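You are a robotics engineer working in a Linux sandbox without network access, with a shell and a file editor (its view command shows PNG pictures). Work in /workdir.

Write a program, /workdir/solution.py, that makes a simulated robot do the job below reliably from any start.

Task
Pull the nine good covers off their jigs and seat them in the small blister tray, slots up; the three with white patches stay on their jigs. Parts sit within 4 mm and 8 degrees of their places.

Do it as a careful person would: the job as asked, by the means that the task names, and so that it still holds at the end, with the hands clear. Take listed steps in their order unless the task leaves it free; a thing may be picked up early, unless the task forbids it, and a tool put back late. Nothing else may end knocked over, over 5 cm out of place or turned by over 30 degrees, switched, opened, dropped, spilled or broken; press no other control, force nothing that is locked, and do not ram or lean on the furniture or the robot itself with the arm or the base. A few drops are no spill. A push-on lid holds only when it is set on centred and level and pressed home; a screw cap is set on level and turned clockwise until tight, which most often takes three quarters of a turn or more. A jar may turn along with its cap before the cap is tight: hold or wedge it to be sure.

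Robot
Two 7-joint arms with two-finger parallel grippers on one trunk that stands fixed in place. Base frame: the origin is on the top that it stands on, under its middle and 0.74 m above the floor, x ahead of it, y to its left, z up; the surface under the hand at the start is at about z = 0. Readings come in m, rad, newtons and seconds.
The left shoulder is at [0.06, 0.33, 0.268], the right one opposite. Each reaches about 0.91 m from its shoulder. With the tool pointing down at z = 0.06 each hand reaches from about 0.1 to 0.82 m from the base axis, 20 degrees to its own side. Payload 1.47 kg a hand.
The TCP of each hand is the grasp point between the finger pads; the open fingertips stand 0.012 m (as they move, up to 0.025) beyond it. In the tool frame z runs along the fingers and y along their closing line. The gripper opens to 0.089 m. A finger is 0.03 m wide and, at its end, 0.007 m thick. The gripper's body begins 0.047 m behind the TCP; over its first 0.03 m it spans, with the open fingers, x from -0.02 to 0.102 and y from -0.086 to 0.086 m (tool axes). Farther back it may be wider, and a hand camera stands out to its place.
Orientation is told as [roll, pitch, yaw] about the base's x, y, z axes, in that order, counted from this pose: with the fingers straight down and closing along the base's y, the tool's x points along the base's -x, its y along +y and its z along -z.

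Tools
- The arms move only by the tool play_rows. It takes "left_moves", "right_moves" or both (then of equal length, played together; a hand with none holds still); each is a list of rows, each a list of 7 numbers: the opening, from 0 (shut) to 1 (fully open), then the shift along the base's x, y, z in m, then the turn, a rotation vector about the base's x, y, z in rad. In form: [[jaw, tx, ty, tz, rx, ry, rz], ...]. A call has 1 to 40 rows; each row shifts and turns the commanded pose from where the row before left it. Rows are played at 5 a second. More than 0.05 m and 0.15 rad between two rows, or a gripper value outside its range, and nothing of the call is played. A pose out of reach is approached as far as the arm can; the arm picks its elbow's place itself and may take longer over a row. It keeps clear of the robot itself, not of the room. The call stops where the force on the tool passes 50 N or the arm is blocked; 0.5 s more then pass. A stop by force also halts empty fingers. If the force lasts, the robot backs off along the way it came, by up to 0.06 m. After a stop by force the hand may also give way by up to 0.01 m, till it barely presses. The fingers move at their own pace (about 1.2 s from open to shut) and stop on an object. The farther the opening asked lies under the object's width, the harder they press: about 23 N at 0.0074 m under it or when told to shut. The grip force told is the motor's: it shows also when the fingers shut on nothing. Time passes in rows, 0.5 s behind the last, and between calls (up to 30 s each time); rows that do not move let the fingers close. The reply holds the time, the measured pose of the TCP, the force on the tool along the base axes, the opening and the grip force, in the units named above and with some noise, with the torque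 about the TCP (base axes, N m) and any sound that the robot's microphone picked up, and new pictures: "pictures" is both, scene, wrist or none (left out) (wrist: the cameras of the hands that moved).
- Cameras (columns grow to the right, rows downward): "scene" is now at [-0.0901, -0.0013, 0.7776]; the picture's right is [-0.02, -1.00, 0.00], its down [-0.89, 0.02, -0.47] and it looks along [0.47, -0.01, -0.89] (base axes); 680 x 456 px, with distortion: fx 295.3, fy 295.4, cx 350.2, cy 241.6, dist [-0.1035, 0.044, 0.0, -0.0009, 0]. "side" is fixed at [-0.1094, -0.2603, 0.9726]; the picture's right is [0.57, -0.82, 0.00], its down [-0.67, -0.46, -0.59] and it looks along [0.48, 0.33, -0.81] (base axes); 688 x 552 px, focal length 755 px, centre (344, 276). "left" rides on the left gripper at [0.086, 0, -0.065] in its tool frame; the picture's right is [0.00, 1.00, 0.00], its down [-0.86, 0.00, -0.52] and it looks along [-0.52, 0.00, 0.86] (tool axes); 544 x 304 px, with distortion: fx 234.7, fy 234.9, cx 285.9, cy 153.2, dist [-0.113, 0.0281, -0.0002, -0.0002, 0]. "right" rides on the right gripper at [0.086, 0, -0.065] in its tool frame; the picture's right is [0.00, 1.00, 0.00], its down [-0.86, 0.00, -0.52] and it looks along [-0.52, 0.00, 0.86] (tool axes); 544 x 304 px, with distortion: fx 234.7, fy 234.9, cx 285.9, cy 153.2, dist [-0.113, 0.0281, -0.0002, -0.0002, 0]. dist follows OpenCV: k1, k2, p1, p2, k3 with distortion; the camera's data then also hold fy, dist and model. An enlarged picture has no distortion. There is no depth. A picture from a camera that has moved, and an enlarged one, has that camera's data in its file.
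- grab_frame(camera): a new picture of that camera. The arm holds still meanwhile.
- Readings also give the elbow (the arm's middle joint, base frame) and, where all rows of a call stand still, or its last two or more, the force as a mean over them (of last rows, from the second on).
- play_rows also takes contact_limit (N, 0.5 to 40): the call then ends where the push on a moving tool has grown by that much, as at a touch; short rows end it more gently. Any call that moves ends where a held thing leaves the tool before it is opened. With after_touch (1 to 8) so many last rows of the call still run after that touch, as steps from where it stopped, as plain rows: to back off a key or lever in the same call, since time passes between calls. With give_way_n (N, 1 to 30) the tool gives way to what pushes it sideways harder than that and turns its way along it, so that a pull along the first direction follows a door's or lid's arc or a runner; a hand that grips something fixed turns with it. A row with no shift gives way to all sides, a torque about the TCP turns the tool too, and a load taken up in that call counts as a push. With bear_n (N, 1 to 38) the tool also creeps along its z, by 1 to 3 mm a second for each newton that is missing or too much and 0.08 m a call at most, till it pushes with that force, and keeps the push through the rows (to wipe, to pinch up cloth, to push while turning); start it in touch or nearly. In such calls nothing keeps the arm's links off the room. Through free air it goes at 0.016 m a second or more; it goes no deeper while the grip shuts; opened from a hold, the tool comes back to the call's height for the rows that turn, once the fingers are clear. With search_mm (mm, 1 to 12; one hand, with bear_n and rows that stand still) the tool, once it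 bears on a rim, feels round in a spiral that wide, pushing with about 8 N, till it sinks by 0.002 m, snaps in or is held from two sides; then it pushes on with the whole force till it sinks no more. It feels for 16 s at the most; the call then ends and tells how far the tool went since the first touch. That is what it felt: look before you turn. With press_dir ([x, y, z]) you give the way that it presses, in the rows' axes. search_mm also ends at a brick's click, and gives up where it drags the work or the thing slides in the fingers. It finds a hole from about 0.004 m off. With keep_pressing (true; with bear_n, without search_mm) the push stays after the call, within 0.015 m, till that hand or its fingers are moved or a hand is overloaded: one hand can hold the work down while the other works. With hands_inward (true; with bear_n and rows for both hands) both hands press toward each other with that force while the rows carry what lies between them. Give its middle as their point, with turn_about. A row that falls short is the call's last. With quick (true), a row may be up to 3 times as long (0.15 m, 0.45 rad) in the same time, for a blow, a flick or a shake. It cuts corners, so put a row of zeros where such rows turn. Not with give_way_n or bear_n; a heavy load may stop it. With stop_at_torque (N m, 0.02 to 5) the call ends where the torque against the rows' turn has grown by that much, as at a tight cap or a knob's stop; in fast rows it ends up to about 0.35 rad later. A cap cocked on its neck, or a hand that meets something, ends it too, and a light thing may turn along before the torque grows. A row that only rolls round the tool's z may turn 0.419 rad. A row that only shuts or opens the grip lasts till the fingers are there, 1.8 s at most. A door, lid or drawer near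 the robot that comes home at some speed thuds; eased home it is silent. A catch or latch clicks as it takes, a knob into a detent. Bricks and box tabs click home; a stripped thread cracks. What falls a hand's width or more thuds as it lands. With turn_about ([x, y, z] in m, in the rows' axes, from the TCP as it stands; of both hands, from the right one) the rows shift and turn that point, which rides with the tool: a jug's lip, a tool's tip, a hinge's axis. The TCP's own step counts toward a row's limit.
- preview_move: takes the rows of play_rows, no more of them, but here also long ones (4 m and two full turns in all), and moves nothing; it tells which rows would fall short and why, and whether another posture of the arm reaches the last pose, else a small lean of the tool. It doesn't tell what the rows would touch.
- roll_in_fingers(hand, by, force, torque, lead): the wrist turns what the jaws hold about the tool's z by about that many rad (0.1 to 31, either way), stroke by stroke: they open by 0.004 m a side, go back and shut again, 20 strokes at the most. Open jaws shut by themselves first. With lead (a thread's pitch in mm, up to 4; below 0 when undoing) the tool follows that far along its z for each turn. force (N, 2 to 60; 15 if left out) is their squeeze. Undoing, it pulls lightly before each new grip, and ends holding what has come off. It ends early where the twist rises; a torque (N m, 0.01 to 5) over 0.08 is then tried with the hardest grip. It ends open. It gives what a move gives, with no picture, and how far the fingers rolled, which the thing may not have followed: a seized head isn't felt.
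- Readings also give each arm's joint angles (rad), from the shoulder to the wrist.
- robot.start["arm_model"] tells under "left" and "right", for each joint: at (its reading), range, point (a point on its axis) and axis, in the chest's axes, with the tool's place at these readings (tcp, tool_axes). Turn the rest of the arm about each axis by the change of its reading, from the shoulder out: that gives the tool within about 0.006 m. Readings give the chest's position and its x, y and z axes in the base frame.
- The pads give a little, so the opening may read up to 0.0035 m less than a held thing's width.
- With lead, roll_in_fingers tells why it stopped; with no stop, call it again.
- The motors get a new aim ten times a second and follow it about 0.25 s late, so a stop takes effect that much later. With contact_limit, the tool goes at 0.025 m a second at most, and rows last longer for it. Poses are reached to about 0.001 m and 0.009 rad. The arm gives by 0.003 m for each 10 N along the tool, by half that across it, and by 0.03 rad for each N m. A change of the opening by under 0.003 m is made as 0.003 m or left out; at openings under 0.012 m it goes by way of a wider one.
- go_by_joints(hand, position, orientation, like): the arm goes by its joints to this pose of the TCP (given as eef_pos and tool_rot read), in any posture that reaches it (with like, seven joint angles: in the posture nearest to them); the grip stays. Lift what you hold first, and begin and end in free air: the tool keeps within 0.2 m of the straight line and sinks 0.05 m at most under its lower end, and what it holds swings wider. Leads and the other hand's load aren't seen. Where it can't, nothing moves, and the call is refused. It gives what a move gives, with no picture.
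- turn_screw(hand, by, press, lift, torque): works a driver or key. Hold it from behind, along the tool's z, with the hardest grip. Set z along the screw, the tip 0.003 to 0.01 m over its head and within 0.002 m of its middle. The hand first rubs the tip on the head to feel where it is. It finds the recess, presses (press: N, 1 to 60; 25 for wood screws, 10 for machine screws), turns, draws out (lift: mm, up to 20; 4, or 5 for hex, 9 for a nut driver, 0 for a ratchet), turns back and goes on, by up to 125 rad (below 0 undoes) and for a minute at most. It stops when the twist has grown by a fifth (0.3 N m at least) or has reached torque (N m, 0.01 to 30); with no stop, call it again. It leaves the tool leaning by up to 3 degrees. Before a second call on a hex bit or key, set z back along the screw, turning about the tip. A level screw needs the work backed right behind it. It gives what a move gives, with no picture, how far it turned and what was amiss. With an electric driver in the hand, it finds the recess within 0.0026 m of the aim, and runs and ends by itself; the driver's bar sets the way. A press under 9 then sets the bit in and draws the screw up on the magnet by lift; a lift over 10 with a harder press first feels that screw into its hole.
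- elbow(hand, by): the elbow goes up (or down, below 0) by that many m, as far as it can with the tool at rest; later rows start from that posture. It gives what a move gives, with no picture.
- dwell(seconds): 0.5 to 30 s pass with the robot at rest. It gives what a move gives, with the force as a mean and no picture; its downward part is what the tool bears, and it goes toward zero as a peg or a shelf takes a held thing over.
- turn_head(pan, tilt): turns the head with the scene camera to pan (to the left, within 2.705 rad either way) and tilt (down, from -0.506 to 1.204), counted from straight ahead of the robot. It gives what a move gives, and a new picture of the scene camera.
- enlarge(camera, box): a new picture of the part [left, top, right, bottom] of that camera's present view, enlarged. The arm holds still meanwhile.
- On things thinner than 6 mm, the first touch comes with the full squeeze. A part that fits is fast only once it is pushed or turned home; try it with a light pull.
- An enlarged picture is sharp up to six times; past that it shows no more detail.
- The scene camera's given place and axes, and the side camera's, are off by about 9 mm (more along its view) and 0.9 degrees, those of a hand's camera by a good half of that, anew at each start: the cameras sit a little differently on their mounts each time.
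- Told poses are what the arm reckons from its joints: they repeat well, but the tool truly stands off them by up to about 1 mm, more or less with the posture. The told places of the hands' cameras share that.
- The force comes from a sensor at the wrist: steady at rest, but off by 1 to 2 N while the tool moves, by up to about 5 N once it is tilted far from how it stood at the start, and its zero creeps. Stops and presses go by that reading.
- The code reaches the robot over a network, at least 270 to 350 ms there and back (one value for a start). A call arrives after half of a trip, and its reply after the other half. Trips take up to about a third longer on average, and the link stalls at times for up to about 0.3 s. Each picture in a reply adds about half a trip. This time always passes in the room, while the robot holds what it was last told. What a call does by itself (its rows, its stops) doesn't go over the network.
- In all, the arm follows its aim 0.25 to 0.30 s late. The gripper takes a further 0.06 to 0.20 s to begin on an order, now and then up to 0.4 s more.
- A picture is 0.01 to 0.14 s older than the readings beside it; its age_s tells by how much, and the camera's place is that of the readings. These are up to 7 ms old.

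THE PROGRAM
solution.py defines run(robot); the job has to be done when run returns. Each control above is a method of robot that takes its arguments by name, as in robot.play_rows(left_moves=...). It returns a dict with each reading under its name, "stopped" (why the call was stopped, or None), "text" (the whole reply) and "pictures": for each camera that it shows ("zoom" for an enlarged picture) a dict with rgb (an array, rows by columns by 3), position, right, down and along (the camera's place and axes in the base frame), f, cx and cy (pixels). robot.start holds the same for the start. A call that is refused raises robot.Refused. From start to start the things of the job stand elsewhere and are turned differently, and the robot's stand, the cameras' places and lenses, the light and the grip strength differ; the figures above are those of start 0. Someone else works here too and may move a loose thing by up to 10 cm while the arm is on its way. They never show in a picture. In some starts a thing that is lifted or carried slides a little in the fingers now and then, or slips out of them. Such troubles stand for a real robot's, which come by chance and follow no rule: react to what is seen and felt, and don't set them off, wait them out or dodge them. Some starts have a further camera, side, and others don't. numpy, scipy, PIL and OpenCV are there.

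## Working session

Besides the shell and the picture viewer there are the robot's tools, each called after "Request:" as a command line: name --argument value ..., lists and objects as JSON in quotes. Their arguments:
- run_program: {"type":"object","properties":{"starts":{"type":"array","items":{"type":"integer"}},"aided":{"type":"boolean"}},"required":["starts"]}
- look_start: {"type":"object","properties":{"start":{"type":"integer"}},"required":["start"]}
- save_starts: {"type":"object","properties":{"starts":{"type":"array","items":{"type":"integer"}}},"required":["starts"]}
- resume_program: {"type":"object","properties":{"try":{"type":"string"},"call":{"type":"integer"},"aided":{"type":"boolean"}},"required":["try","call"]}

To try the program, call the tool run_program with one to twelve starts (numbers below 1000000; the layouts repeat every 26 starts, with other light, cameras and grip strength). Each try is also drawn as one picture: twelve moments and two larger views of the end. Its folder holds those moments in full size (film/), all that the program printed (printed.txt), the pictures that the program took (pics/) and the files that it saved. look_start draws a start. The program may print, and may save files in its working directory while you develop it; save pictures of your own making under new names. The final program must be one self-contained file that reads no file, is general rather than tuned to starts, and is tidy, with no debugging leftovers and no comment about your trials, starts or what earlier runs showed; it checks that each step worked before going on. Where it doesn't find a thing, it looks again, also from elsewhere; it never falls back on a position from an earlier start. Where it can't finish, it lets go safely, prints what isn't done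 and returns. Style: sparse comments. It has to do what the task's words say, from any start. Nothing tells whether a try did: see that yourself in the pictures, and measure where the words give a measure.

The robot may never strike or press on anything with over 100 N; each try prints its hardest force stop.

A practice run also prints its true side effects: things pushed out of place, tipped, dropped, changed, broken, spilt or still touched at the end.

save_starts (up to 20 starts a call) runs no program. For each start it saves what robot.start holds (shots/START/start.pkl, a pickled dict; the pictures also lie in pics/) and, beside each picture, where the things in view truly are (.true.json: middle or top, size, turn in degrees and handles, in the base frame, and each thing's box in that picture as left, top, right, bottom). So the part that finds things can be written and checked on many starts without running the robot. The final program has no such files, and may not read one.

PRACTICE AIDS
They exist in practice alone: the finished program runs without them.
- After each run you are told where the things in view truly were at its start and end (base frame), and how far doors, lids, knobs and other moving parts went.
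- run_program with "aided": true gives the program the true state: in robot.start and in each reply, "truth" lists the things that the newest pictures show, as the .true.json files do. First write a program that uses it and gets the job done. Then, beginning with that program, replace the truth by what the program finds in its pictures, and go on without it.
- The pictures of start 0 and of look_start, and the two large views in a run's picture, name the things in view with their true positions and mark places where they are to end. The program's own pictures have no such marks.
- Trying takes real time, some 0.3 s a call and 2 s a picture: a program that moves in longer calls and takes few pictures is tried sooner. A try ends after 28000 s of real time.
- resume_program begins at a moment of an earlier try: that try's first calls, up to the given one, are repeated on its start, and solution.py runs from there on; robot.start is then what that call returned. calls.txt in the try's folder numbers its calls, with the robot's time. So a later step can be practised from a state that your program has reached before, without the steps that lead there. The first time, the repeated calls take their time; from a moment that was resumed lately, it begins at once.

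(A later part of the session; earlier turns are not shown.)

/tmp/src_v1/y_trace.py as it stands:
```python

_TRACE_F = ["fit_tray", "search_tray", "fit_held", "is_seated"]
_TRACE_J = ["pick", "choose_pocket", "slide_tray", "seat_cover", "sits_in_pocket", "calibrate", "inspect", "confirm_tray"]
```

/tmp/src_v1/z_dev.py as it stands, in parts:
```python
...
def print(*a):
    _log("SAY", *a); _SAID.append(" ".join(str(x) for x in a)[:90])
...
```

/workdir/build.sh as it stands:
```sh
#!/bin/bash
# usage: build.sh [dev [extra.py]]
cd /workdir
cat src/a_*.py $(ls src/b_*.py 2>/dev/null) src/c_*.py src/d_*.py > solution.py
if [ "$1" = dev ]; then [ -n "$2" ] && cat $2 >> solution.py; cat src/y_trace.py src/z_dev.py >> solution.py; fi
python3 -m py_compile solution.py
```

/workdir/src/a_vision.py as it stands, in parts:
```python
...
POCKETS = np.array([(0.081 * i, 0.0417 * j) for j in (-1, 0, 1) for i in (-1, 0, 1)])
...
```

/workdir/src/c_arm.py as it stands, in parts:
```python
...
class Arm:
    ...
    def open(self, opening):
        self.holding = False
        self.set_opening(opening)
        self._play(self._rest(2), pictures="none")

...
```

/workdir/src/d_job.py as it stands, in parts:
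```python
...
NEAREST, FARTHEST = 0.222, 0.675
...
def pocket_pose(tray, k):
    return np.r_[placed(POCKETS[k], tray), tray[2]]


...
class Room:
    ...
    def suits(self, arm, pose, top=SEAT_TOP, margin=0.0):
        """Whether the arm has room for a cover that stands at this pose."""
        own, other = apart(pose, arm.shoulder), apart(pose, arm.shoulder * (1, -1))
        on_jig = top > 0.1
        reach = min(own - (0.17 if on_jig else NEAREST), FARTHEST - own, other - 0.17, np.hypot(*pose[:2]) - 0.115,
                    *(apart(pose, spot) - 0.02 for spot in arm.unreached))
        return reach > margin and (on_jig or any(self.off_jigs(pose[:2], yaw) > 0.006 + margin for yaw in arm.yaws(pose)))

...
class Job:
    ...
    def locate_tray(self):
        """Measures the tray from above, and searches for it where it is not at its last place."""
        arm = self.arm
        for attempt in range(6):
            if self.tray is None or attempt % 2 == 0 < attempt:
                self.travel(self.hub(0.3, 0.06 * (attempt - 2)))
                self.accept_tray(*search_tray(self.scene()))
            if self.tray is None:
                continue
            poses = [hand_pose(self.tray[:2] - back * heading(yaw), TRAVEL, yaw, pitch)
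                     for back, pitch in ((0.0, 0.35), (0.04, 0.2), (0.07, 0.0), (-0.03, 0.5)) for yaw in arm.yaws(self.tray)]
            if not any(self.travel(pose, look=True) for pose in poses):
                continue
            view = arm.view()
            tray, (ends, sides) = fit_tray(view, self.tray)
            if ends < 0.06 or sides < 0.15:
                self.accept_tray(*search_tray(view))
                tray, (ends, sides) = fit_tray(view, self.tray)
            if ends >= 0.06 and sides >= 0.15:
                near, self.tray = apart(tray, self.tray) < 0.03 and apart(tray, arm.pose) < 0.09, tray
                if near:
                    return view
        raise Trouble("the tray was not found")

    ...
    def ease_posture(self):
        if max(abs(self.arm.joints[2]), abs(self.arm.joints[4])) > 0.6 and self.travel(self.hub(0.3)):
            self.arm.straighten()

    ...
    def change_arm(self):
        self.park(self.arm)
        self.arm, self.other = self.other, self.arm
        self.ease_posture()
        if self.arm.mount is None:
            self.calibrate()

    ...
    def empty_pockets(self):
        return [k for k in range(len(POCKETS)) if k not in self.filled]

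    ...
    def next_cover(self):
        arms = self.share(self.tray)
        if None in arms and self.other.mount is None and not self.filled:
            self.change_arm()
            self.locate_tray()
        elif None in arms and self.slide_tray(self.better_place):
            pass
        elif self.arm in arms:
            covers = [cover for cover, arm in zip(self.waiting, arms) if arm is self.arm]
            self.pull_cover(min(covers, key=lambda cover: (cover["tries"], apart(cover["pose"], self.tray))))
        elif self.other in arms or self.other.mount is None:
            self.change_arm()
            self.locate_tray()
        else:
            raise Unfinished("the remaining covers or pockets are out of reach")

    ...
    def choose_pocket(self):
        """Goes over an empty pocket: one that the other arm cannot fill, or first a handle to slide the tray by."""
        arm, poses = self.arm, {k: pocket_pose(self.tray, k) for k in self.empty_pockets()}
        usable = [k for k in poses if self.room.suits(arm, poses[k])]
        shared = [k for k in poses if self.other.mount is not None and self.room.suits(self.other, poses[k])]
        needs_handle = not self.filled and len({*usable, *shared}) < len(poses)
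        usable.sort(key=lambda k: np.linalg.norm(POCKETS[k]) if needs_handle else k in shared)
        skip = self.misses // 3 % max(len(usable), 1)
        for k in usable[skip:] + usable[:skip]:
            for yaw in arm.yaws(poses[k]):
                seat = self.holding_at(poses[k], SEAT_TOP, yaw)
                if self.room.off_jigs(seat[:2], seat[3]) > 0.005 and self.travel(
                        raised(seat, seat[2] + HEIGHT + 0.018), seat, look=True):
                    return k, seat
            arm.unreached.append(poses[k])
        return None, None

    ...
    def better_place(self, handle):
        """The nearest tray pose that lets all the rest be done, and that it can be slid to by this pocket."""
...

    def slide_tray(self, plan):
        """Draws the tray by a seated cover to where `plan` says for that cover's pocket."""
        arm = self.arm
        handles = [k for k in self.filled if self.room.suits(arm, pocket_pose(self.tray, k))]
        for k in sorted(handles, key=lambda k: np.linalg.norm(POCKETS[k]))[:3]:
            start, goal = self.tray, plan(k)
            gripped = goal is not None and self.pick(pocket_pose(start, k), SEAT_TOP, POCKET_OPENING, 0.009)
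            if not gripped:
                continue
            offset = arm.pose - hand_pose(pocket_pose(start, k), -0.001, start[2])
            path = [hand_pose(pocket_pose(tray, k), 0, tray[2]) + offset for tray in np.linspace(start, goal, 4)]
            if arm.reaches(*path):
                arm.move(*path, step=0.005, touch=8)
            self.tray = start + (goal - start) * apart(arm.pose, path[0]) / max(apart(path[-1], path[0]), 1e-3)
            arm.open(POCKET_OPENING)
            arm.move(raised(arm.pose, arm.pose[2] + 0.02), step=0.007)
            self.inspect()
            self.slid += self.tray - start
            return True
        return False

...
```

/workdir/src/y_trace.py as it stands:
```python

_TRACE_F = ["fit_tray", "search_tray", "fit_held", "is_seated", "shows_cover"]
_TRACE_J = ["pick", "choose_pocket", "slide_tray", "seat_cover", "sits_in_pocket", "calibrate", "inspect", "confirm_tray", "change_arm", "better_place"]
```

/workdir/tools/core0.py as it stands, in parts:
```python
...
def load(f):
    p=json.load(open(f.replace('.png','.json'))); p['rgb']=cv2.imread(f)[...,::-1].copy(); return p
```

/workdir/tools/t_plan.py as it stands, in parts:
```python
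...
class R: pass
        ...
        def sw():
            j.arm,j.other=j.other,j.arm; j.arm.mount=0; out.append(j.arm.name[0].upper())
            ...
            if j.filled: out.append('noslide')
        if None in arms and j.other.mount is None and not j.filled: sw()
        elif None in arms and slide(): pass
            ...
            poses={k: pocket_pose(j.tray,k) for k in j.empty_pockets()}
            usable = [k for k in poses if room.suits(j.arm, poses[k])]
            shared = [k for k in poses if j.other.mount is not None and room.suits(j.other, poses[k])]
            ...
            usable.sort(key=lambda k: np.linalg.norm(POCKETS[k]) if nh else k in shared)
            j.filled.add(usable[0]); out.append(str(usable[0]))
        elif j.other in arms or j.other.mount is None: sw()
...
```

```bash
cd /workdir && ls shots/25/pics; python3 - <<'E'
import sys; sys.path.append('tools')
import json,glob,numpy as np
T={}
for f in glob.glob('shots/25/**/*.true.json',recursive=True):
    j=json.load(open(f)); j=j if isinstance(j,list) else j.get('things',j)
    for t in j: T[(t['name'],tuple(t['centre']))]=t
for k,t in sorted(T.items()):
    if 'jig' not in k[0]: print(k,t['yaw'], round(np.hypot(k[1][0]-.06,k[1][1]-.33),3), round(np.hypot(k[1][0]-.06,k[1][1]+.33),3))
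E
grep -n "slide\|choose_pocket\|SAY" runs/010_start51/log.txt | cut -c1-200 | head -30
```

```text
000_left.json
000_left.png
000_left.true.json
000_right.json
000_right.png
000_right.true.json
000_scene.json
000_scene.png
000_scene.true.json
000_side.json
000_side.png
000_side.true.json
('good cover', (0.078, -0.177, 0.124)) -162.0 0.507 0.154
('good cover', (0.134, -0.233, 0.124)) -118.0 0.568 0.122
('good cover', (0.197, -0.171, 0.124)) -165.0 0.519 0.21
('good cover', (0.202, -0.052, 0.124)) -104.0 0.408 0.312
('good cover', (0.264, 0.01, 0.124)) -130.0 0.379 0.397
('good cover', (0.321, -0.047, 0.124)) -109.0 0.459 0.385
('good cover', (0.383, 0.015, 0.124)) -127.0 0.451 0.473
('good cover', (0.389, 0.134, 0.124)) -121.0 0.383 0.569
('good cover', (0.445, 0.078, 0.124)) -153.0 0.46 0.561
('patchy cover', (0.259, -0.109, 0.124)) -141.0 0.482 0.297
('small blister tray', (0.192, 0.171, 0.008)) -105.0 0.207 0.518
15:   29.1 slide_tray(f) -> False
24:   43.7 choose_pocket() -> (4, [ 0.1925  0.1711  0.0401 -1.8262 -0.    ])
56:   76.6 slide_tray(f) -> True
65:   90.8 choose_pocket() -> (0, [ 0.2858  0.1628  0.0398 -1.8254 -0.    ])
87:  106.2 SAY LOOSE [0.446 0.078]
97:  118.0 SAY LOOSE [0.384 0.016]
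113:  140.8 choose_pocket() -> (1, [ 0.3065  0.2416  0.0394 -1.8238 -0.    ])
143:  168.1 choose_pocket RAISED Trouble the right hand fell short of its aim
145:  168.1 SAY the right hand fell short of its aim
152:  173.7 choose_pocket() -> (3, [ 0.2462  0.1736  0.0395 -1.823  -0.    ])
192:  207.0 slide_tray(f) -> True
209:  228.2 choose_pocket() -> (6, [ 0.2137  0.214   0.0399 -1.823  -0.    ])
258:  264.6 slide_tray(f) -> True
275:  286.8 choose_pocket() -> (7, [ 0.2496  0.318   0.0396 -1.8301 -0.    ])
326:  323.5 slide_tray(f) -> True
345:  337.1 choose_pocket() -> (None, None)
347:  337.1 SAY Stopped: no pocket can be reached
349:  345.4 SAY 6 of 9 covers are seated
```

View /workdir/runs/010_start51/film.png

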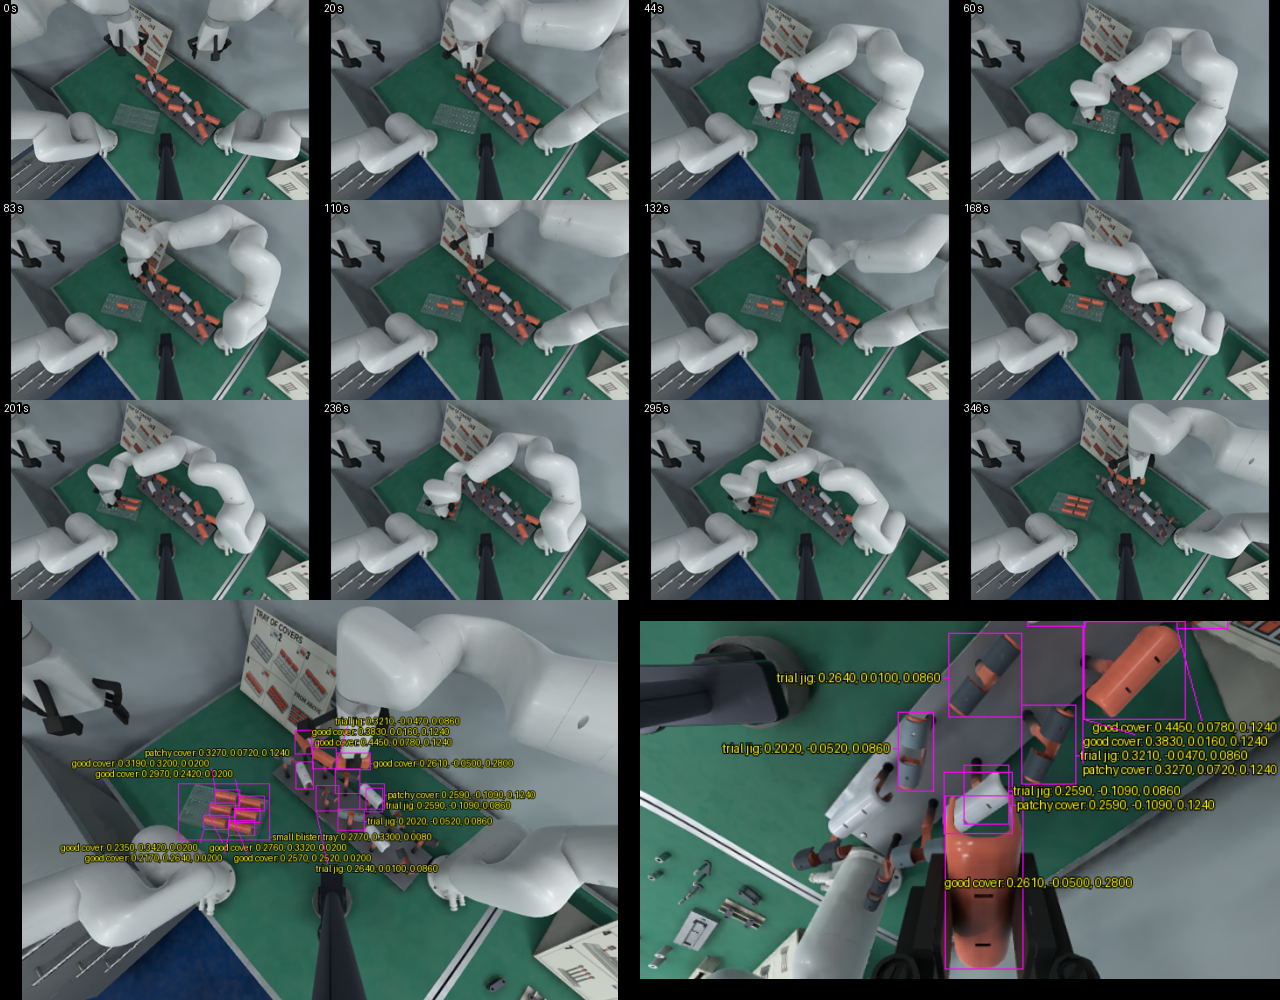

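```bash
cd /workdir && python3 - <<'E'
p='/workdir/src/d_job.py'
s=open(p).read()
s=s.replace("own - (0.17 if on_jig else NEAREST)","own - (0.11 if on_jig else NEAREST)")
s=s.replace('''        if None in arms and self.other.mount is None and not self.filled:
            self.change_arm()
''','''        if None in arms and self.other.mount is None and not self.filled and not self.can_make_room():
            self.change_arm()
''')
s=s.replace('''    def slide_tray(self, plan):
        """Draws the tray by a seated cover to where `plan` says for that cover's pocket."""
        arm = self.arm
        handles = [k for k in self.filled if self.room.suits(arm, pocket_pose(self.tray, k))]
        for k in sorted(handles, key=lambda k: np.linalg.norm(POCKETS[k]))[:3]:
''','''    def handles(self, pockets):
        """Those of the pockets that the arm has room for, the middle ones first."""
        usable = [k for k in pockets if self.room.suits(self.arm, pocket_pose(self.tray, k))]
        return sorted(usable, key=lambda k: np.linalg.norm(POCKETS[k]))

    def can_make_room(self):
        return any(self.better_place(k) is not None for k in self.handles(self.empty_pockets())[:1])

    def slide_tray(self, plan):
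        """Draws the tray by a seated cover to where `plan` says for that cover's pocket."""
        arm = self.arm
        for k in self.handles(self.filled)[:3]:
''')
s=s.replace('''        usable = [k for k in poses if self.room.suits(arm, poses[k])]
        shared = [k for k in poses if self.other.mount is not None and self.room.suits(self.other, poses[k])]
        needs_handle = not self.filled and len({*usable, *shared}) < len(poses)
        usable.sort(key=lambda k: np.linalg.norm(POCKETS[k]) if needs_handle else k in shared)
''','''        usable = self.handles(poses)
        shared = [k for k in poses if self.other.mount is not None and self.room.suits(self.other, poses[k])]
        if self.filled or len({*usable, *shared}) == len(poses):
            usable.sort(key=lambda k: (k in shared, k))
''')
s=s.replace('''        arm = self.arm
        k, seat = self.choose_pocket()
''','''        arm = self.arm
        self.ease_posture()
        k, seat = self.choose_pocket()
''')
open(p,'w').write(s)
p='/workdir/tools/t_plan.py'
s=open(p).read()
s=s.replace("if None in arms and j.other.mount is None and not j.filled: sw()","if None in arms and j.other.mount is None and not j.filled and not j.can_make_room(): sw()")
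a=s.index("            usable = [k for k in poses"); b=s.index("            j.filled.add")
s=s[:a]+'''            usable = j.handles(poses)
            shared = [k for k in poses if j.other.mount is not None and room.suits(j.other, poses[k])]
            if j.filled or len({*usable, *shared}) == len(poses): usable.sort(key=lambda k: (k in shared, k))
'''+s[b:]
open(p,'w').write(s)
E
./build.sh && python3 tools/t_plan.py
```

```text
0 11 L 4 slide4[ 0.   -0.02  0.  ](0.0s) 0 1 2 3 5 6 7 8 [0. 0.]
1 11 L 4 slide4[ 0.   -0.03  0.  ](0.0s) 0 1 2 3 5 6 7 8 [0. 0.]
2 10 L 4 slide4[-0.03  0.    0.  ](0.0s) 0 1 2 3 5 6 7 8 [0. 0.]
3 10 L 4 slide4[-0.03 -0.06  0.  ](0.1s) 0 1 2 3 5 6 7 8 [0. 0.]
4 10 L 0 1 2 3 4 5 6 7 8 [0. 0.]
5 10 L 0 1 2 3 4 5 6 7 8 [0. 0.]
6 11 R 4 slide4[-0.02  0.08  0.  ](0.1s) 0 1 2 3 5 6 7 8 [-6.28  0.  ]
7 10 L 4 slide4[ 0.   -0.01  0.  ](0.0s) 0 1 2 3 5 6 7 8 [0. 0.]
8 11 L 4 slide4[-0.02  0.    0.  ](0.0s) 0 1 2 3 5 6 7 8 [0. 0.]
9 10 L 4 slide4[-0.02  0.    0.  ](0.0s) 0 1 2 3 5 6 7 8 [0. 0.]
10 11 L 4 slide4[-0.03 -0.06  0.  ](0.1s) 0 1 2 3 5 6 7 8 [-0. -0.]
11 11 R 4 slide4[-0.03  0.05  0.  ](0.1s) 0 1 2 3 5 6 7 8 [0. 0.]
12 11 L 4 slide4[-0.04 -0.02  0.  ](0.0s) 0 1 2 3 5 6 7 8 [0. 0.]
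13 10 L 0 1 2 3 4 5 6 7 8 [0. 0.]
14 10 L 0 1 2 3 4 5 6 7 8 [0. 0.]
15 11 L 4 slide4[-0.04  0.    0.  ](0.0s) 0 1 2 3 5 6 7 8 [0. 0.]
16 11 L 0 1 2 3 4 5 6 7 8 [0. 0.]
17 11 L 0 1 2 3 4 5 6 7 8 [-0.  0.]
18 11 R 4 slide4[-0.03  0.02  0.  ](0.0s) 0 1 2 3 5 6 7 8 [-6.28  0.  ]
19 10 R 4 slide4[0.  0.1 0. ](0.1s) 0 1 2 3 5 6 7 8 [-6.28  0.  ]
20 10 L 4 slide4[-0.01 -0.03  0.  ](0.0s) 0 1 2 3 5 6 7 8 [0. 0.]
21 11 L 7 slide7[-0.01  -0.09   0.209](0.2s) 0 1 2 3 4 5 6 8 [0. 0.]
22 11 L 4 slide4[-0.01 -0.02  0.  ](0.0s) 0 1 2 3 5 6 7 8 [0. 0.]
23 11 R 4 slide4[-0.06  0.12  0.  ](0.2s) 0 1 2 3 5 6 7 8 [-0.  0.]
24 11 L 0 1 2 3 4 5 6 7 8 [0. 0.]
25 10 R 4 slide4[ 0.01  -0.01  -0.419](0.2s) 0 1 2 3 5 6 7 8 [-0.  0.]
```

```bash
cd /workdir && ./build.sh dev && cat tools/ev.py
```

```text
import sys,re,glob
for d in sys.argv[1:]:
    L=open(d+'/log.txt').read().split('\n')
    F=[max(abs(float(x)) for x in re.search(r'F \[([^\]]*)\]',l).group(1).split(',')) for l in L if ' F [' in l]
    n=lambda p:sum(bool(re.search(p,l)) for l in L)
    print(d.split('/')[-1],'t',L[-2][:7],'maxF',max(F),'miss',n('sits_in_pocket.*False'),'unconf',n('confirm_tray.*False'),'noheld',n('fit_held.*None'),'pickF',n(r'^\S*\s*\S+ pick.*False'),'pickN',n(r' pick.*None'),'notseated',n('is_seated.*False'),'slide',n('slide_tray.*True'),'prevfail',n('preview'),'raised',n('RAISED'),'thud',n('thud'),'|',' / '.join(l[8:70] for l in L if 'SAY' in l and '9 of 9' not in l)[:300])
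```

Request:
run_program --starts '[32,37,45,49,51,44,47,29]' --aided true

```text
start 32: the program ran to its end; ended at 338 s after 200 calls; force stops 0; side effects: none; picture: runs/012_start32/film.png
truly, at the start (base frame, m): small blister tray middle [0.192, -0.12, 0.008], turned -108.0 degrees; good cover middle [0.33, 0.07, 0.124], turned -76.0 degrees; good cover middle [0.33, -0.106, 0.124], turned -85.0 degrees; good cover middle [0.33, -0.194, 0.124], turned -59.0 degrees; good cover middle [0.33, -0.37, 0.124], turned -117.0 degrees; good cover middle [0.41, 0.07, 0.124], turned -108.0 degrees; good cover middle [0.41, -0.018, 0.124], turned -82.0 degrees; good cover middle [0.41, -0.106, 0.124], turned -64.0 degrees; good cover middle [0.41, -0.282, 0.124], turned -120.0 degrees; good cover middle [0.41, -0.37, 0.124], turned -73.0 degrees; patchy cover middle [0.33, -0.018, 0.124], turned -112.0 degrees; trial jig middle [0.41, -0.106, 0.086], turned -64.0 degrees; trial jig middle [0.41, -0.018, 0.086], turned -82.0 degrees; trial jig middle [0.33, -0.106, 0.086], turned -85.0 degrees; trial jig middle [0.33, -0.018, 0.086], turned -112.0 degrees; patchy cover middle [0.41, -0.194, 0.124], turned -96.0 degrees
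truly, at the end (base frame, m): small blister tray middle [0.188, -0.109, 0.008], turned -104.0 degrees; good cover middle [0.291, -0.048, 0.016], turned -91.0 degrees; good cover middle [0.189, -0.109, 0.02], turned -104.0 degrees; good cover middle [0.209, -0.198, 0.02], turned -104.0 degrees; good cover middle [0.128, -0.178, 0.02], turned -104.0 degrees; good cover middle [0.169, -0.188, 0.02], turned -104.0 degrees; good cover middle [0.229, -0.119, 0.02], turned -104.0 degrees; good cover middle [0.249, -0.04, 0.02], turned -104.0 degrees; good cover middle [0.207, -0.031, 0.02], turned -104.0 degrees; good cover middle [0.146, -0.099, 0.02], turned -104.0 degrees; patchy cover middle [0.41, -0.194, 0.124], turned -96.0 degrees; trial jig middle [0.33, -0.194, 0.086], turned -59.0 degrees; trial jig middle [0.33, -0.106, 0.086], turned -85.0 degrees; trial jig middle [0.41, -0.106, 0.086], turned -64.0 degrees; trial jig middle [0.41, -0.194, 0.086], turned -96.0 degrees; patchy cover middle [0.33, -0.018, 0.124], turned -112.0 degrees
a cover slipped from the fingers | LOOSE [ 0.211 -0.099] | 8 of 9 covers are seated

start 37: the program ran to its end; ended at 469 s after 243 calls; force stops 0; side effects: none; picture: runs/012_start37/film.png
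truly, at the start (base frame, m): small blister tray middle [0.196, -0.072, 0.008], turned -81.0 degrees; good cover middle [0.33, 0.12, 0.124], turned -76.0 degrees; good cover middle [0.33, -0.056, 0.124], turned -85.0 degrees; good cover middle [0.33, -0.144, 0.124], turned -59.0 degrees; good cover middle [0.33, -0.32, 0.124], turned -117.0 degrees; good cover middle [0.41, 0.12, 0.124], turned -108.0 degrees; good cover middle [0.41, 0.032, 0.124], turned -82.0 degrees; good cover middle [0.41, -0.056, 0.124], turned -64.0 degrees; good cover middle [0.41, -0.232, 0.124], turned -120.0 degrees; good cover middle [0.41, -0.32, 0.124], turned -73.0 degrees; trial jig middle [0.41, 0.032, 0.086], turned -82.0 degrees; trial jig middle [0.41, -0.056, 0.086], turned -64.0 degrees; trial jig middle [0.41, 0.12, 0.086], turned -108.0 degrees; patchy cover middle [0.33, 0.032, 0.124], turned -112.0 degrees; trial jig middle [0.33, 0.032, 0.086], turned -112.0 degrees; patchy cover middle [0.33, -0.232, 0.124], turned -99.0 degrees
truly, at the end (base frame, m): small blister tray middle [0.197, -0.072, 0.008], turned -81.0 degrees; good cover middle [0.288, 0.013, 0.012], turned -90.0 degrees; good cover middle [0.198, -0.072, 0.02], turned -81.0 degrees; good cover middle [0.252, -0.145, 0.02], turned -81.0 degrees; good cover middle [0.169, -0.157, 0.02], turned -81.0 degrees; good cover middle [0.21, -0.151, 0.02], turned -82.0 degrees; good cover middle [0.228, 0.014, 0.02], turned -81.0 degrees; good cover middle [0.24, -0.064, 0.02], turned -81.0 degrees; good cover middle [0.186, 0.009, 0.02], turned -81.0 degrees; good cover middle [0.156, -0.077, 0.02], turned -81.0 degrees; patchy cover middle [0.41, -0.144, 0.124], turned -96.0 degrees; trial jig middle [0.33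, -0.056, 0.086], turned -85.0 degrees; trial jig middle [0.33, -0.144, 0.086], turned -59.0 degrees; trial jig middle [0.41, -0.056, 0.086], turned -64.0 degrees; trial jig middle [0.41, -0.144, 0.086], turned -96.0 degrees; patchy cover middle [0.33, 0.032, 0.124], turned -112.0 degrees
a cover slipped from the fingers | LOOSE [ 0.208 -0.016] | 8 of 9 covers are seated

start 45: the program ran to its end; ended at 327 s after 182 calls; force stops 0; side effects: none; picture: runs/012_start45/film.png
truly, at the start (base frame, m): small blister tray middle [0.178, -0.131, 0.008], turned -83.0 degrees; good cover middle [0.33, 0.07, 0.124], turned -76.0 degrees; good cover middle [0.33, -0.106, 0.124], turned -85.0 degrees; good cover middle [0.33, -0.194, 0.124], turned -59.0 degrees; good cover middle [0.33, -0.37, 0.124], turned -117.0 degrees; good cover middle [0.41, 0.07, 0.124], turned -108.0 degrees; good cover middle [0.41, -0.018, 0.124], turned -82.0 degrees; good cover middle [0.41, -0.106, 0.124], turned -64.0 degrees; good cover middle [0.41, -0.282, 0.124], turned -120.0 degrees; good cover middle [0.41, -0.37, 0.124], turned -73.0 degrees; patchy cover middle [0.33, -0.018, 0.124], turned -112.0 degrees; trial jig middle [0.41, -0.018, 0.086], turned -82.0 degrees; trial jig middle [0.41, -0.106, 0.086], turned -64.0 degrees; trial jig middle [0.33, -0.018, 0.086], turned -112.0 degrees; trial jig middle [0.33, -0.106, 0.086], turned -85.0 degrees; patchy cover middle [0.41, -0.194, 0.124], turned -96.0 degrees
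truly, at the end (base frame, m): small blister tray middle [0.18, -0.129, 0.008], turned -82.0 degrees; good cover middle [0.235, -0.203, 0.02], turned -81.0 degrees; good cover middle [0.179, -0.13, 0.02], turned -82.0 degrees; good cover middle [0.222, -0.122, 0.02], turned -81.0 degrees; good cover middle [0.138, -0.134, 0.02], turned -82.0 degrees; good cover middle [0.169, -0.049, 0.02], turned -82.0 degrees; good cover middle [0.211, -0.043, 0.02], turned -81.0 degrees; good cover middle [0.193, -0.208, 0.02], turned -82.0 degrees; good cover middle [0.151, -0.214, 0.02], turned -82.0 degrees; good cover middle [0.128, -0.055, 0.02], turned -82.0 degrees; patchy cover middle [0.41, -0.194, 0.124], turned -96.0 degrees; trial jig middle [0.33, -0.106, 0.086], turned -85.0 degrees; trial jig middle [0.41, -0.106, 0.086], turned -64.0 degrees; trial jig middle [0.33, -0.194, 0.086], turned -59.0 degrees; trial jig middle [0.41, -0.194, 0.086], turned -96.0 degrees; patchy cover middle [0.33, -0.018, 0.124], turned -112.0 degrees
9 of 9 covers are seated

start 49: the program ran to its end; ended at 302 s after 169 calls; force stops 0; side effects: none; picture: runs/012_start49/film.png
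truly, at the start (base frame, m): small blister tray middle [0.237, -0.147, 0.008], turned 90.0 degrees; good cover middle [0.33, 0.17, 0.124], turned -76.0 degrees; good cover middle [0.33, -0.006, 0.124], turned -85.0 degrees; good cover middle [0.33, -0.094, 0.124], turned -59.0 degrees; good cover middle [0.33, -0.27, 0.124], turned -117.0 degrees; good cover middle [0.41, 0.17, 0.124], turned -108.0 degrees; good cover middle [0.41, 0.082, 0.124], turned -82.0 degrees; good cover middle [0.41, -0.006, 0.124], turned -64.0 degrees; good cover middle [0.41, -0.182, 0.124], turned -120.0 degrees; good cover middle [0.41, -0.27, 0.124], turned -73.0 degrees; trial jig middle [0.33, -0.27, 0.086], turned -117.0 degrees; trial jig middle [0.41, -0.27, 0.086], turned -73.0 degrees; patchy cover middle [0.33, -0.182, 0.124], turned -99.0 degrees; trial jig middle [0.33, -0.182, 0.086], turned -99.0 degrees; trial jig middle [0.41, -0.182, 0.086], turned -120.0 degrees; trial jig middle [0.41, -0.006, 0.086], turned -64.0 degrees
truly, at the end (base frame, m): small blister tray middle [0.18, -0.028, 0.008], turned 89.0 degrees; good cover middle [0.224, 0.052, 0.02], turned -91.0 degrees; good cover middle [0.222, -0.109, 0.02], turned -91.0 degrees; good cover middle [0.181, -0.028, 0.02], turned -91.0 degrees; good cover middle [0.138, -0.108, 0.02], turned -91.0 degrees; good cover middle [0.138, -0.028, 0.02], turned -91.0 degrees; good cover middle [0.18, -0.109, 0.02], turned -91.0 degrees; good cover middle [0.223, -0.029, 0.02], turned -91.0 degrees; good cover middle [0.182, 0.053, 0.02], turned -91.0 degrees; good cover middle [0.139, 0.054, 0.02], turned -91.0 degrees; patchy cover middle [0.41, -0.094, 0.124], turned -96.0 degrees; trial jig middle [0.33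, -0.094, 0.086], turned -59.0 degrees; trial jig middle [0.41, -0.094, 0.086], turned -96.0 degrees; trial jig middle [0.33, -0.006, 0.086], turned -85.0 degrees; trial jig middle [0.41, -0.006, 0.086], turned -64.0 degrees; patchy cover middle [0.33, -0.182, 0.124], turned -99.0 degrees
9 of 9 covers are seated

start 51: the program ran to its end; ended at 484 s after 266 calls; force stops 0; side effects: ul cover is still touched; picture: runs/012_start51/film.png
truly, at the start (base frame, m): small blister tray middle [0.192, 0.171, 0.008], turned -105.0 degrees; good cover middle [0.389, 0.134, 0.124], turned -121.0 degrees; good cover middle [0.264, 0.01, 0.124], turned -130.0 degrees; good cover middle [0.202, -0.052, 0.124], turned -104.0 degrees; good cover middle [0.078, -0.177, 0.124], turned -162.0 degrees; good cover middle [0.445, 0.078, 0.124], turned -153.0 degrees; good cover middle [0.383, 0.016, 0.124], turned -127.0 degrees; good cover middle [0.321, -0.047, 0.124], turned -109.0 degrees; good cover middle [0.197, -0.171, 0.124], turned -165.0 degrees; good cover middle [0.134, -0.233, 0.124], turned -118.0 degrees; patchy cover middle [0.259, -0.109, 0.124], turned -141.0 degrees; trial jig middle [0.389, 0.134, 0.086], turned -121.0 degrees; patchy cover middle [0.327, 0.072, 0.124], turned -157.0 degrees; trial jig middle [0.259, -0.109, 0.086], turned -141.0 degrees; trial jig middle [0.327, 0.072, 0.086], turned -157.0 degrees; trial jig middle [0.321, -0.047, 0.086], turned -109.0 degrees
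truly, at the end (base frame, m): small blister tray middle [0.231, 0.182, 0.008], turned -116.0 degrees; good cover middle [0.234, 0.091, 0.02], turned -116.0 degrees; good cover middle [0.232, 0.183, 0.02], turned -116.0 degrees; good cover middle [0.304, 0.236, 0.02], turned -115.0 degrees; good cover middle [0.194, 0.202, 0.02], turned -116.0 degrees; good cover middle [0.197, 0.11, 0.02], turned -116.0 degrees; good cover middle [0.27, 0.164, 0.02], turned -116.0 degrees; good cover middle [0.266, 0.256, 0.02], turned -116.0 degrees; good cover middle [0.159, 0.128, 0.02], turned -115.0 degrees; good cover middle [0.261, -0.05, 0.281], turned -90.0 degrees; patchy cover middle [0.259, -0.109, 0.124], turned -141.0 degrees; trial jig middle [0.202, -0.052, 0.086], turned -104.0 degrees; trial jig middle [0.264, 0.01, 0.086], turned -130.0 degrees; trial jig middle [0.259, -0.109, 0.086], turned -141.0 degrees; trial jig middle [0.321, -0.047, 0.086], turned -109.0 degrees; patchy cover middle [0.14, -0.115, 0.124], turned -144.0 degrees
8 of 9 covers are seated

start 44: the program ran to its end; ended at 475 s after 275 calls; force stops 0; side effects: ul cover is still touched; picture: runs/012_start44/film.png
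truly, at the start (base frame, m): small blister tray middle [0.199, -0.045, 0.008], turned 88.0 degrees; good cover middle [0.33, 0.17, 0.124], turned -76.0 degrees; good cover middle [0.33, -0.006, 0.124], turned -85.0 degrees; good cover middle [0.33, -0.094, 0.124], turned -59.0 degrees; good cover middle [0.33, -0.27, 0.124], turned -117.0 degrees; good cover middle [0.41, 0.17, 0.124], turned -108.0 degrees; good cover middle [0.41, 0.082, 0.124], turned -82.0 degrees; good cover middle [0.41, -0.006, 0.124], turned -64.0 degrees; good cover middle [0.41, -0.182, 0.124], turned -120.0 degrees; good cover middle [0.41, -0.27, 0.124], turned -73.0 degrees; trial jig middle [0.41, -0.27, 0.086], turned -73.0 degrees; trial jig middle [0.33, -0.27, 0.086], turned -117.0 degrees; patchy cover middle [0.33, -0.182, 0.124], turned -99.0 degrees; trial jig middle [0.41, -0.182, 0.086], turned -120.0 degrees; trial jig middle [0.33, -0.182, 0.086], turned -99.0 degrees; patchy cover middle [0.41, -0.094, 0.124], turned -96.0 degrees
truly, at the end (base frame, m): small blister tray middle [0.169, -0.025, 0.008], turned 87.0 degrees; good cover middle [0.216, 0.053, 0.02], turned -93.0 degrees; good cover middle [0.171, -0.024, 0.02], turned -93.0 degrees; good cover middle [0.208, -0.108, 0.02], turned -93.0 degrees; good cover middle [0.124, -0.104, 0.02], turned -94.0 degrees; good cover middle [0.128, -0.023, 0.02], turned -94.0 degrees; good cover middle [0.166, -0.106, 0.02], turned -93.0 degrees; good cover middle [0.212, -0.028, 0.02], turned -93.0 degrees; good cover middle [0.174, 0.056, 0.02], turned -93.0 degrees; good cover middle [0.37, -0.049, 0.28], turned -90.0 degrees; patchy cover middle [0.41, -0.094, 0.124], turned -96.0 degrees; trial jig middle [0.33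, -0.006, 0.086], turned -85.0 degrees; trial jig middle [0.41, -0.006, 0.086], turned -64.0 degrees; trial jig middle [0.33, -0.094, 0.086], turned -59.0 degrees; trial jig middle [0.41, -0.094, 0.086], turned -96.0 degrees; patchy cover middle [0.33, 0.082, 0.124], turned -112.0 degrees
8 of 9 covers are seated

start 47: the program ran to its end; ended at 362 s after 185 calls; force stops 0; side effects: none; picture: runs/012_start47/film.png
truly, at the start (base frame, m): small blister tray middle [0.198, 0.177, 0.008], turned -169.0 degrees; good cover middle [0.38, 0.27, 0.124], turned -76.0 degrees; good cover middle [0.38, 0.094, 0.124], turned -85.0 degrees; good cover middle [0.38, 0.006, 0.124], turned -59.0 degrees; good cover middle [0.38, -0.17, 0.124], turned -117.0 degrees; good cover middle [0.46, 0.27, 0.124], turned -108.0 degrees; good cover middle [0.46, 0.182, 0.124], turned -82.0 degrees; good cover middle [0.46, 0.094, 0.124], turned -64.0 degrees; good cover middle [0.46, -0.082, 0.124], turned -120.0 degrees; good cover middle [0.46, -0.17, 0.124], turned -73.0 degrees; patchy cover middle [0.38, -0.082, 0.124], turned -99.0 degrees; trial jig middle [0.38, -0.082, 0.086], turned -99.0 degrees; trial jig middle [0.38, 0.27, 0.086], turned -76.0 degrees; patchy cover middle [0.38, 0.182, 0.124], turned -112.0 degrees; trial jig middle [0.38, -0.17, 0.086], turned -117.0 degrees; trial jig middle [0.38, 0.182, 0.086], turned -112.0 degrees
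truly, at the end (base frame, m): small blister tray middle [0.196, 0.174, 0.008], turned -169.0 degrees; good cover middle [0.284, 0.146, 0.02], turned -169.0 degrees; good cover middle [0.205, 0.134, 0.02], turned -169.0 degrees; good cover middle [0.124, 0.116, 0.02], turned -169.0 degrees; good cover middle [0.108, 0.199, 0.02], turned -169.0 degrees; good cover middle [0.189, 0.214, 0.02], turned -169.0 degrees; good cover middle [0.196, 0.175, 0.02], turned -169.0 degrees; good cover middle [0.118, 0.158, 0.02], turned -169.0 degrees; good cover middle [0.277, 0.188, 0.02], turned -169.0 degrees; good cover middle [0.269, 0.23, 0.02], turned -170.0 degrees; patchy cover middle [0.46, 0.006, 0.124], turned -96.0 degrees; trial jig middle [0.46, 0.094, 0.086], turned -64.0 degrees; trial jig middle [0.46, 0.006, 0.086], turned -96.0 degrees; trial jig middle [0.38, 0.094, 0.086], turned -85.0 degrees; trial jig middle [0.38, 0.006, 0.086], turned -59.0 degrees; patchy cover middle [0.38, 0.182, 0.124], turned -112.0 degrees
9 of 9 covers are seated

start 29: the program ran to its end; ended at 416 s after 216 calls; force stops 0; side effects: none; picture: runs/012_start29/film.png
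truly, at the start (base frame, m): small blister tray middle [0.23, 0.117, 0.008], turned 61.0 degrees; good cover middle [0.38, 0.27, 0.124], turned -76.0 degrees; good cover middle [0.38, 0.094, 0.124], turned -85.0 degrees; good cover middle [0.38, 0.006, 0.124], turned -59.0 degrees; good cover middle [0.38, -0.17, 0.124], turned -117.0 degrees; good cover middle [0.46, 0.27, 0.124], turned -108.0 degrees; good cover middle [0.46, 0.182, 0.124], turned -82.0 degrees; good cover middle [0.46, 0.094, 0.124], turned -64.0 degrees; good cover middle [0.46, -0.082, 0.124], turned -120.0 degrees; good cover middle [0.46, -0.17, 0.124], turned -73.0 degrees; trial jig middle [0.38, 0.27, 0.086], turned -76.0 degrees; patchy cover middle [0.38, 0.182, 0.124], turned -112.0 degrees; trial jig middle [0.46, 0.27, 0.086], turned -108.0 degrees; trial jig middle [0.38, 0.182, 0.086], turned -112.0 degrees; trial jig middle [0.46, 0.182, 0.086], turned -82.0 degrees; patchy cover middle [0.38, -0.082, 0.124], turned -99.0 degrees
truly, at the end (base frame, m): small blister tray middle [0.2, 0.056, 0.008], turned 60.0 degrees; good cover middle [0.277, 0.104, 0.02], turned -120.0 degrees; good cover middle [0.2, 0.055, 0.02], turned -120.0 degrees; good cover middle [0.196, -0.036, 0.02], turned -120.0 degrees; good cover middle [0.16, -0.015, 0.02], turned -120.0 degrees; good cover middle [0.123, 0.006, 0.02], turned -120.0 degrees; good cover middle [0.241, 0.126, 0.02], turned -120.0 degrees; good cover middle [0.236, 0.034, 0.02], turned -120.0 degrees; good cover middle [0.163, 0.077, 0.02], turned -120.0 degrees; good cover middle [0.203, 0.147, 0.02], turned -120.0 degrees; patchy cover middle [0.46, 0.006, 0.124], turned -96.0 degrees; trial jig middle [0.38, 0.094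, 0.086], turned -85.0 degrees; trial jig middle [0.46, 0.094, 0.086], turned -64.0 degrees; trial jig middle [0.38, 0.006, 0.086], turned -59.0 degrees; trial jig middle [0.46, 0.006, 0.086], turned -96.0 degrees; patchy cover middle [0.38, 0.182, 0.124], turned -112.0 degrees
9 of 9 covers are seated
```

```bash
cd /workdir && python3 tools/ev.py runs/012*; echo; grep -n -B14 -A12 "SAY a cover slipped" runs/012_start32/log.txt | cut -c1-330
```

```text
012_start29 t   416.2 maxF 1.3 miss 1 unconf 3 noheld 2 pickF 0 pickN 0 notseated 2 slide 1 prevfail 2 raised 0 thud 0 | 
012_start32 t   338.1 maxF 2.0 miss 1 unconf 0 noheld 0 pickF 0 pickN 0 notseated 4 slide 2 prevfail 0 raised 2 thud 1 | SAY a cover slipped from the fingers / SAY LOOSE [ 0.211 -0.099] / SAY 8 of 9 covers are seated
012_start37 t   468.7 maxF 2.2 miss 0 unconf 0 noheld 0 pickF 0 pickN 0 notseated 27 slide 2 prevfail 0 raised 2 thud 0 | SAY a cover slipped from the fingers / SAY LOOSE [ 0.208 -0.016] / SAY 8 of 9 covers are seated
012_start44 t   475.1 maxF 1.8 miss 0 unconf 27 noheld 0 pickF 0 pickN 0 notseated 1 slide 1 prevfail 0 raised 0 thud 0 | SAY 8 of 9 covers are seated
012_start45 t   327.3 maxF 2.6 miss 0 unconf 0 noheld 4 pickF 0 pickN 0 notseated 4 slide 2 prevfail 0 raised 0 thud 0 | 
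012_start47 t   361.6 maxF 2.9 miss 0 unconf 0 noheld 0 pickF 0 pickN 0 notseated 4 slide 2 prevfail 0 raised 0 thud 0 | 
012_start49 t   301.9 maxF 2.3 miss 0 unconf 0 noheld 3 pickF 0 pickN 0 notseated 2 slide 1 prevfail 0 raised 0 thud 0 | 
012_start51 t   483.3 maxF 2.0 miss 0 unconf 27 noheld 22 pickF 0 pickN 0 notseated 1 slide 1 prevfail 0 raised 0 thud 0 | SAY 8 of 9 covers are seated

77-   96.0 is_seated(View, [ 0.1733 -0.0401  1.2535], 4) -> True
78-   96.0 inspect() -> None
79-   96.0 slide_tray(f) -> True
80-   98.9   #59 r 8 [0.3309, 0.0692, 0.1908] [0.004, -0.005, -1.326] F [0.1, 0.0, 0.3] op 0.0449 J [0.91, 0.08, 0.07, 2.06, -0.01, 1.0, -0.83] PIC 
81-  100.1   #60 r 1 [0.3305, 0.07, 0.1687] [-0.004, 0.0, -1.328] F [0.0, 0.1, 0.6] op 0.0449 J [0.91, 0.11, 0.07, 2.09, -0.01, 0.95, -0.83]  
82-  102.0   #61 r 5 [0.3303, 0.0699, 0.1457] [-0.004, 0.0, -1.328] F [0.1, 0.1, 0.3] op 0.0449 J [0.9, 0.14, 0.07, 2.12, -0.01, 0.88, -0.83]  
83-  103.8   #62 r 2 [0.3303, 0.0698, 0.1455] [-0.004, 0.0, -1.328] F [0.4, 0.2, 0.4] op 0.0245 J [0.9, 0.14, 0.07, 2.12, -0.01, 0.88, -0.83]  
84-  103.8 pick([ 0.3303  0.0695 -1.3283], 0.1413) -> True
85-  105.9   #63 r 6 [0.3303, 0.0701, 0.1806] [0.009, 0.003, -1.328] F [0.2, 0.1, 0.1] op 0.0245 J [0.9, 0.09, 0.08, 2.08, -0.01, 0.96, -0.83]   heard: pop
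86-  108.8   #65 r 14 [0.2106, -0.099, 0.2039] [-0.005, 0.004, -1.798] F [0.4, 0.0, 0.5] op 0.0 J [0.91, -0.68, 0.07, 2.7, 0.06, 1.12, -0.4] PIC STOP stopped in row 8 (right hand): the held thing left the tool; the commanded pose is now the measured one heard: thud
87-  108.8       TRUE good cover [0.289, -0.021, 0.015] -90.0 tilt 136 [-0.004, 0.035]
88-  110.5   #66 r 3 [0.2106, -0.0989, 0.2038] [-0.007, 0.002, -1.796] F [0.3, 0.2, 0.1] op 0.0 J [0.91, -0.68, 0.07, 2.7, 0.06, 1.12, -0.4]  
89-  110.5 choose_pocket RAISED Dropped a cover slipped from the fingers
90-  110.5 seat_cover RAISED Dropped a cover slipped from the fingers
91:  110.5 SAY a cover slipped from the fingers
92-  110.5 SAY LOOSE [ 0.211 -0.099]
93-  112.9   #68 r 6 [0.3705, -0.0505, 0.3295] [0.0, 0.001, -1.576] F [0.2, 0.1, 0.1] op 0.0 J [0.85, -0.21, -0.1, 1.97, -0.02, 1.38, -0.82]  
94-  112.9   #69 enlarge {camera=scene, box=(220, 165, 440, 335)}
95-  116.2   #71 r 8 [0.1721, -0.0401, 0.2054] [0.002, 0.349, -1.885] F [-0.2, -0.4, 0.5] op 0.0 J [1.0, -0.86, 0.2, 2.89, 0.27, 0.76, -0.26] PIC 
96-  116.2 fit_tray(View, [ 0.1733 -0.0401  1.2535]) -> ([ 0.1735 -0.0399  1.2535], [0.119 0.486])
97-  116.2 is_seated(View, [ 0.1735 -0.0399  1.2535], 4) -> True
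98-  116.2 inspect() -> None
99-  119.6   #73 r 10 [0.332, -0.1936, 0.1914] [-0.004, 0.002, -1.028] F [0.0, 0.0, 0.2] op 0.0449 J [0.88, -0.58, -0.39, 2.64, -0.24, 1.06, -1.44] PIC 
100-  120.7   #74 r 1 [0.3299, -0.1939, 0.1687] [0.002, -0.004, -1.028] F [0.2, -0.1, 0.7] op 0.0449 J [0.88, -0.56, -0.4, 2.69, -0.25, 0.98, -1.44]  
101-  122.6   #75 r 5 [0.3309, -0.1934, 0.1455] [0.005, 0.0, -1.028] F [0.2, 0.0, 0.3] op 0.0449 J [0.88, -0.51, -0.42, 2.73, -0.26, 0.89, -1.44]  
102-  124.4   #76 r 2 [0.3301, -0.1936, 0.1453] [0.002, 0.0, -1.028] F [-2.0, -1.4, 0.3] op 0.0248 J [0.88, -0.51, -0.42, 2.73, -0.26, 0.9, -1.44]  
103-  124.4 pick([ 0.3302 -0.1939 -1.0301], 0.1413) -> True
```

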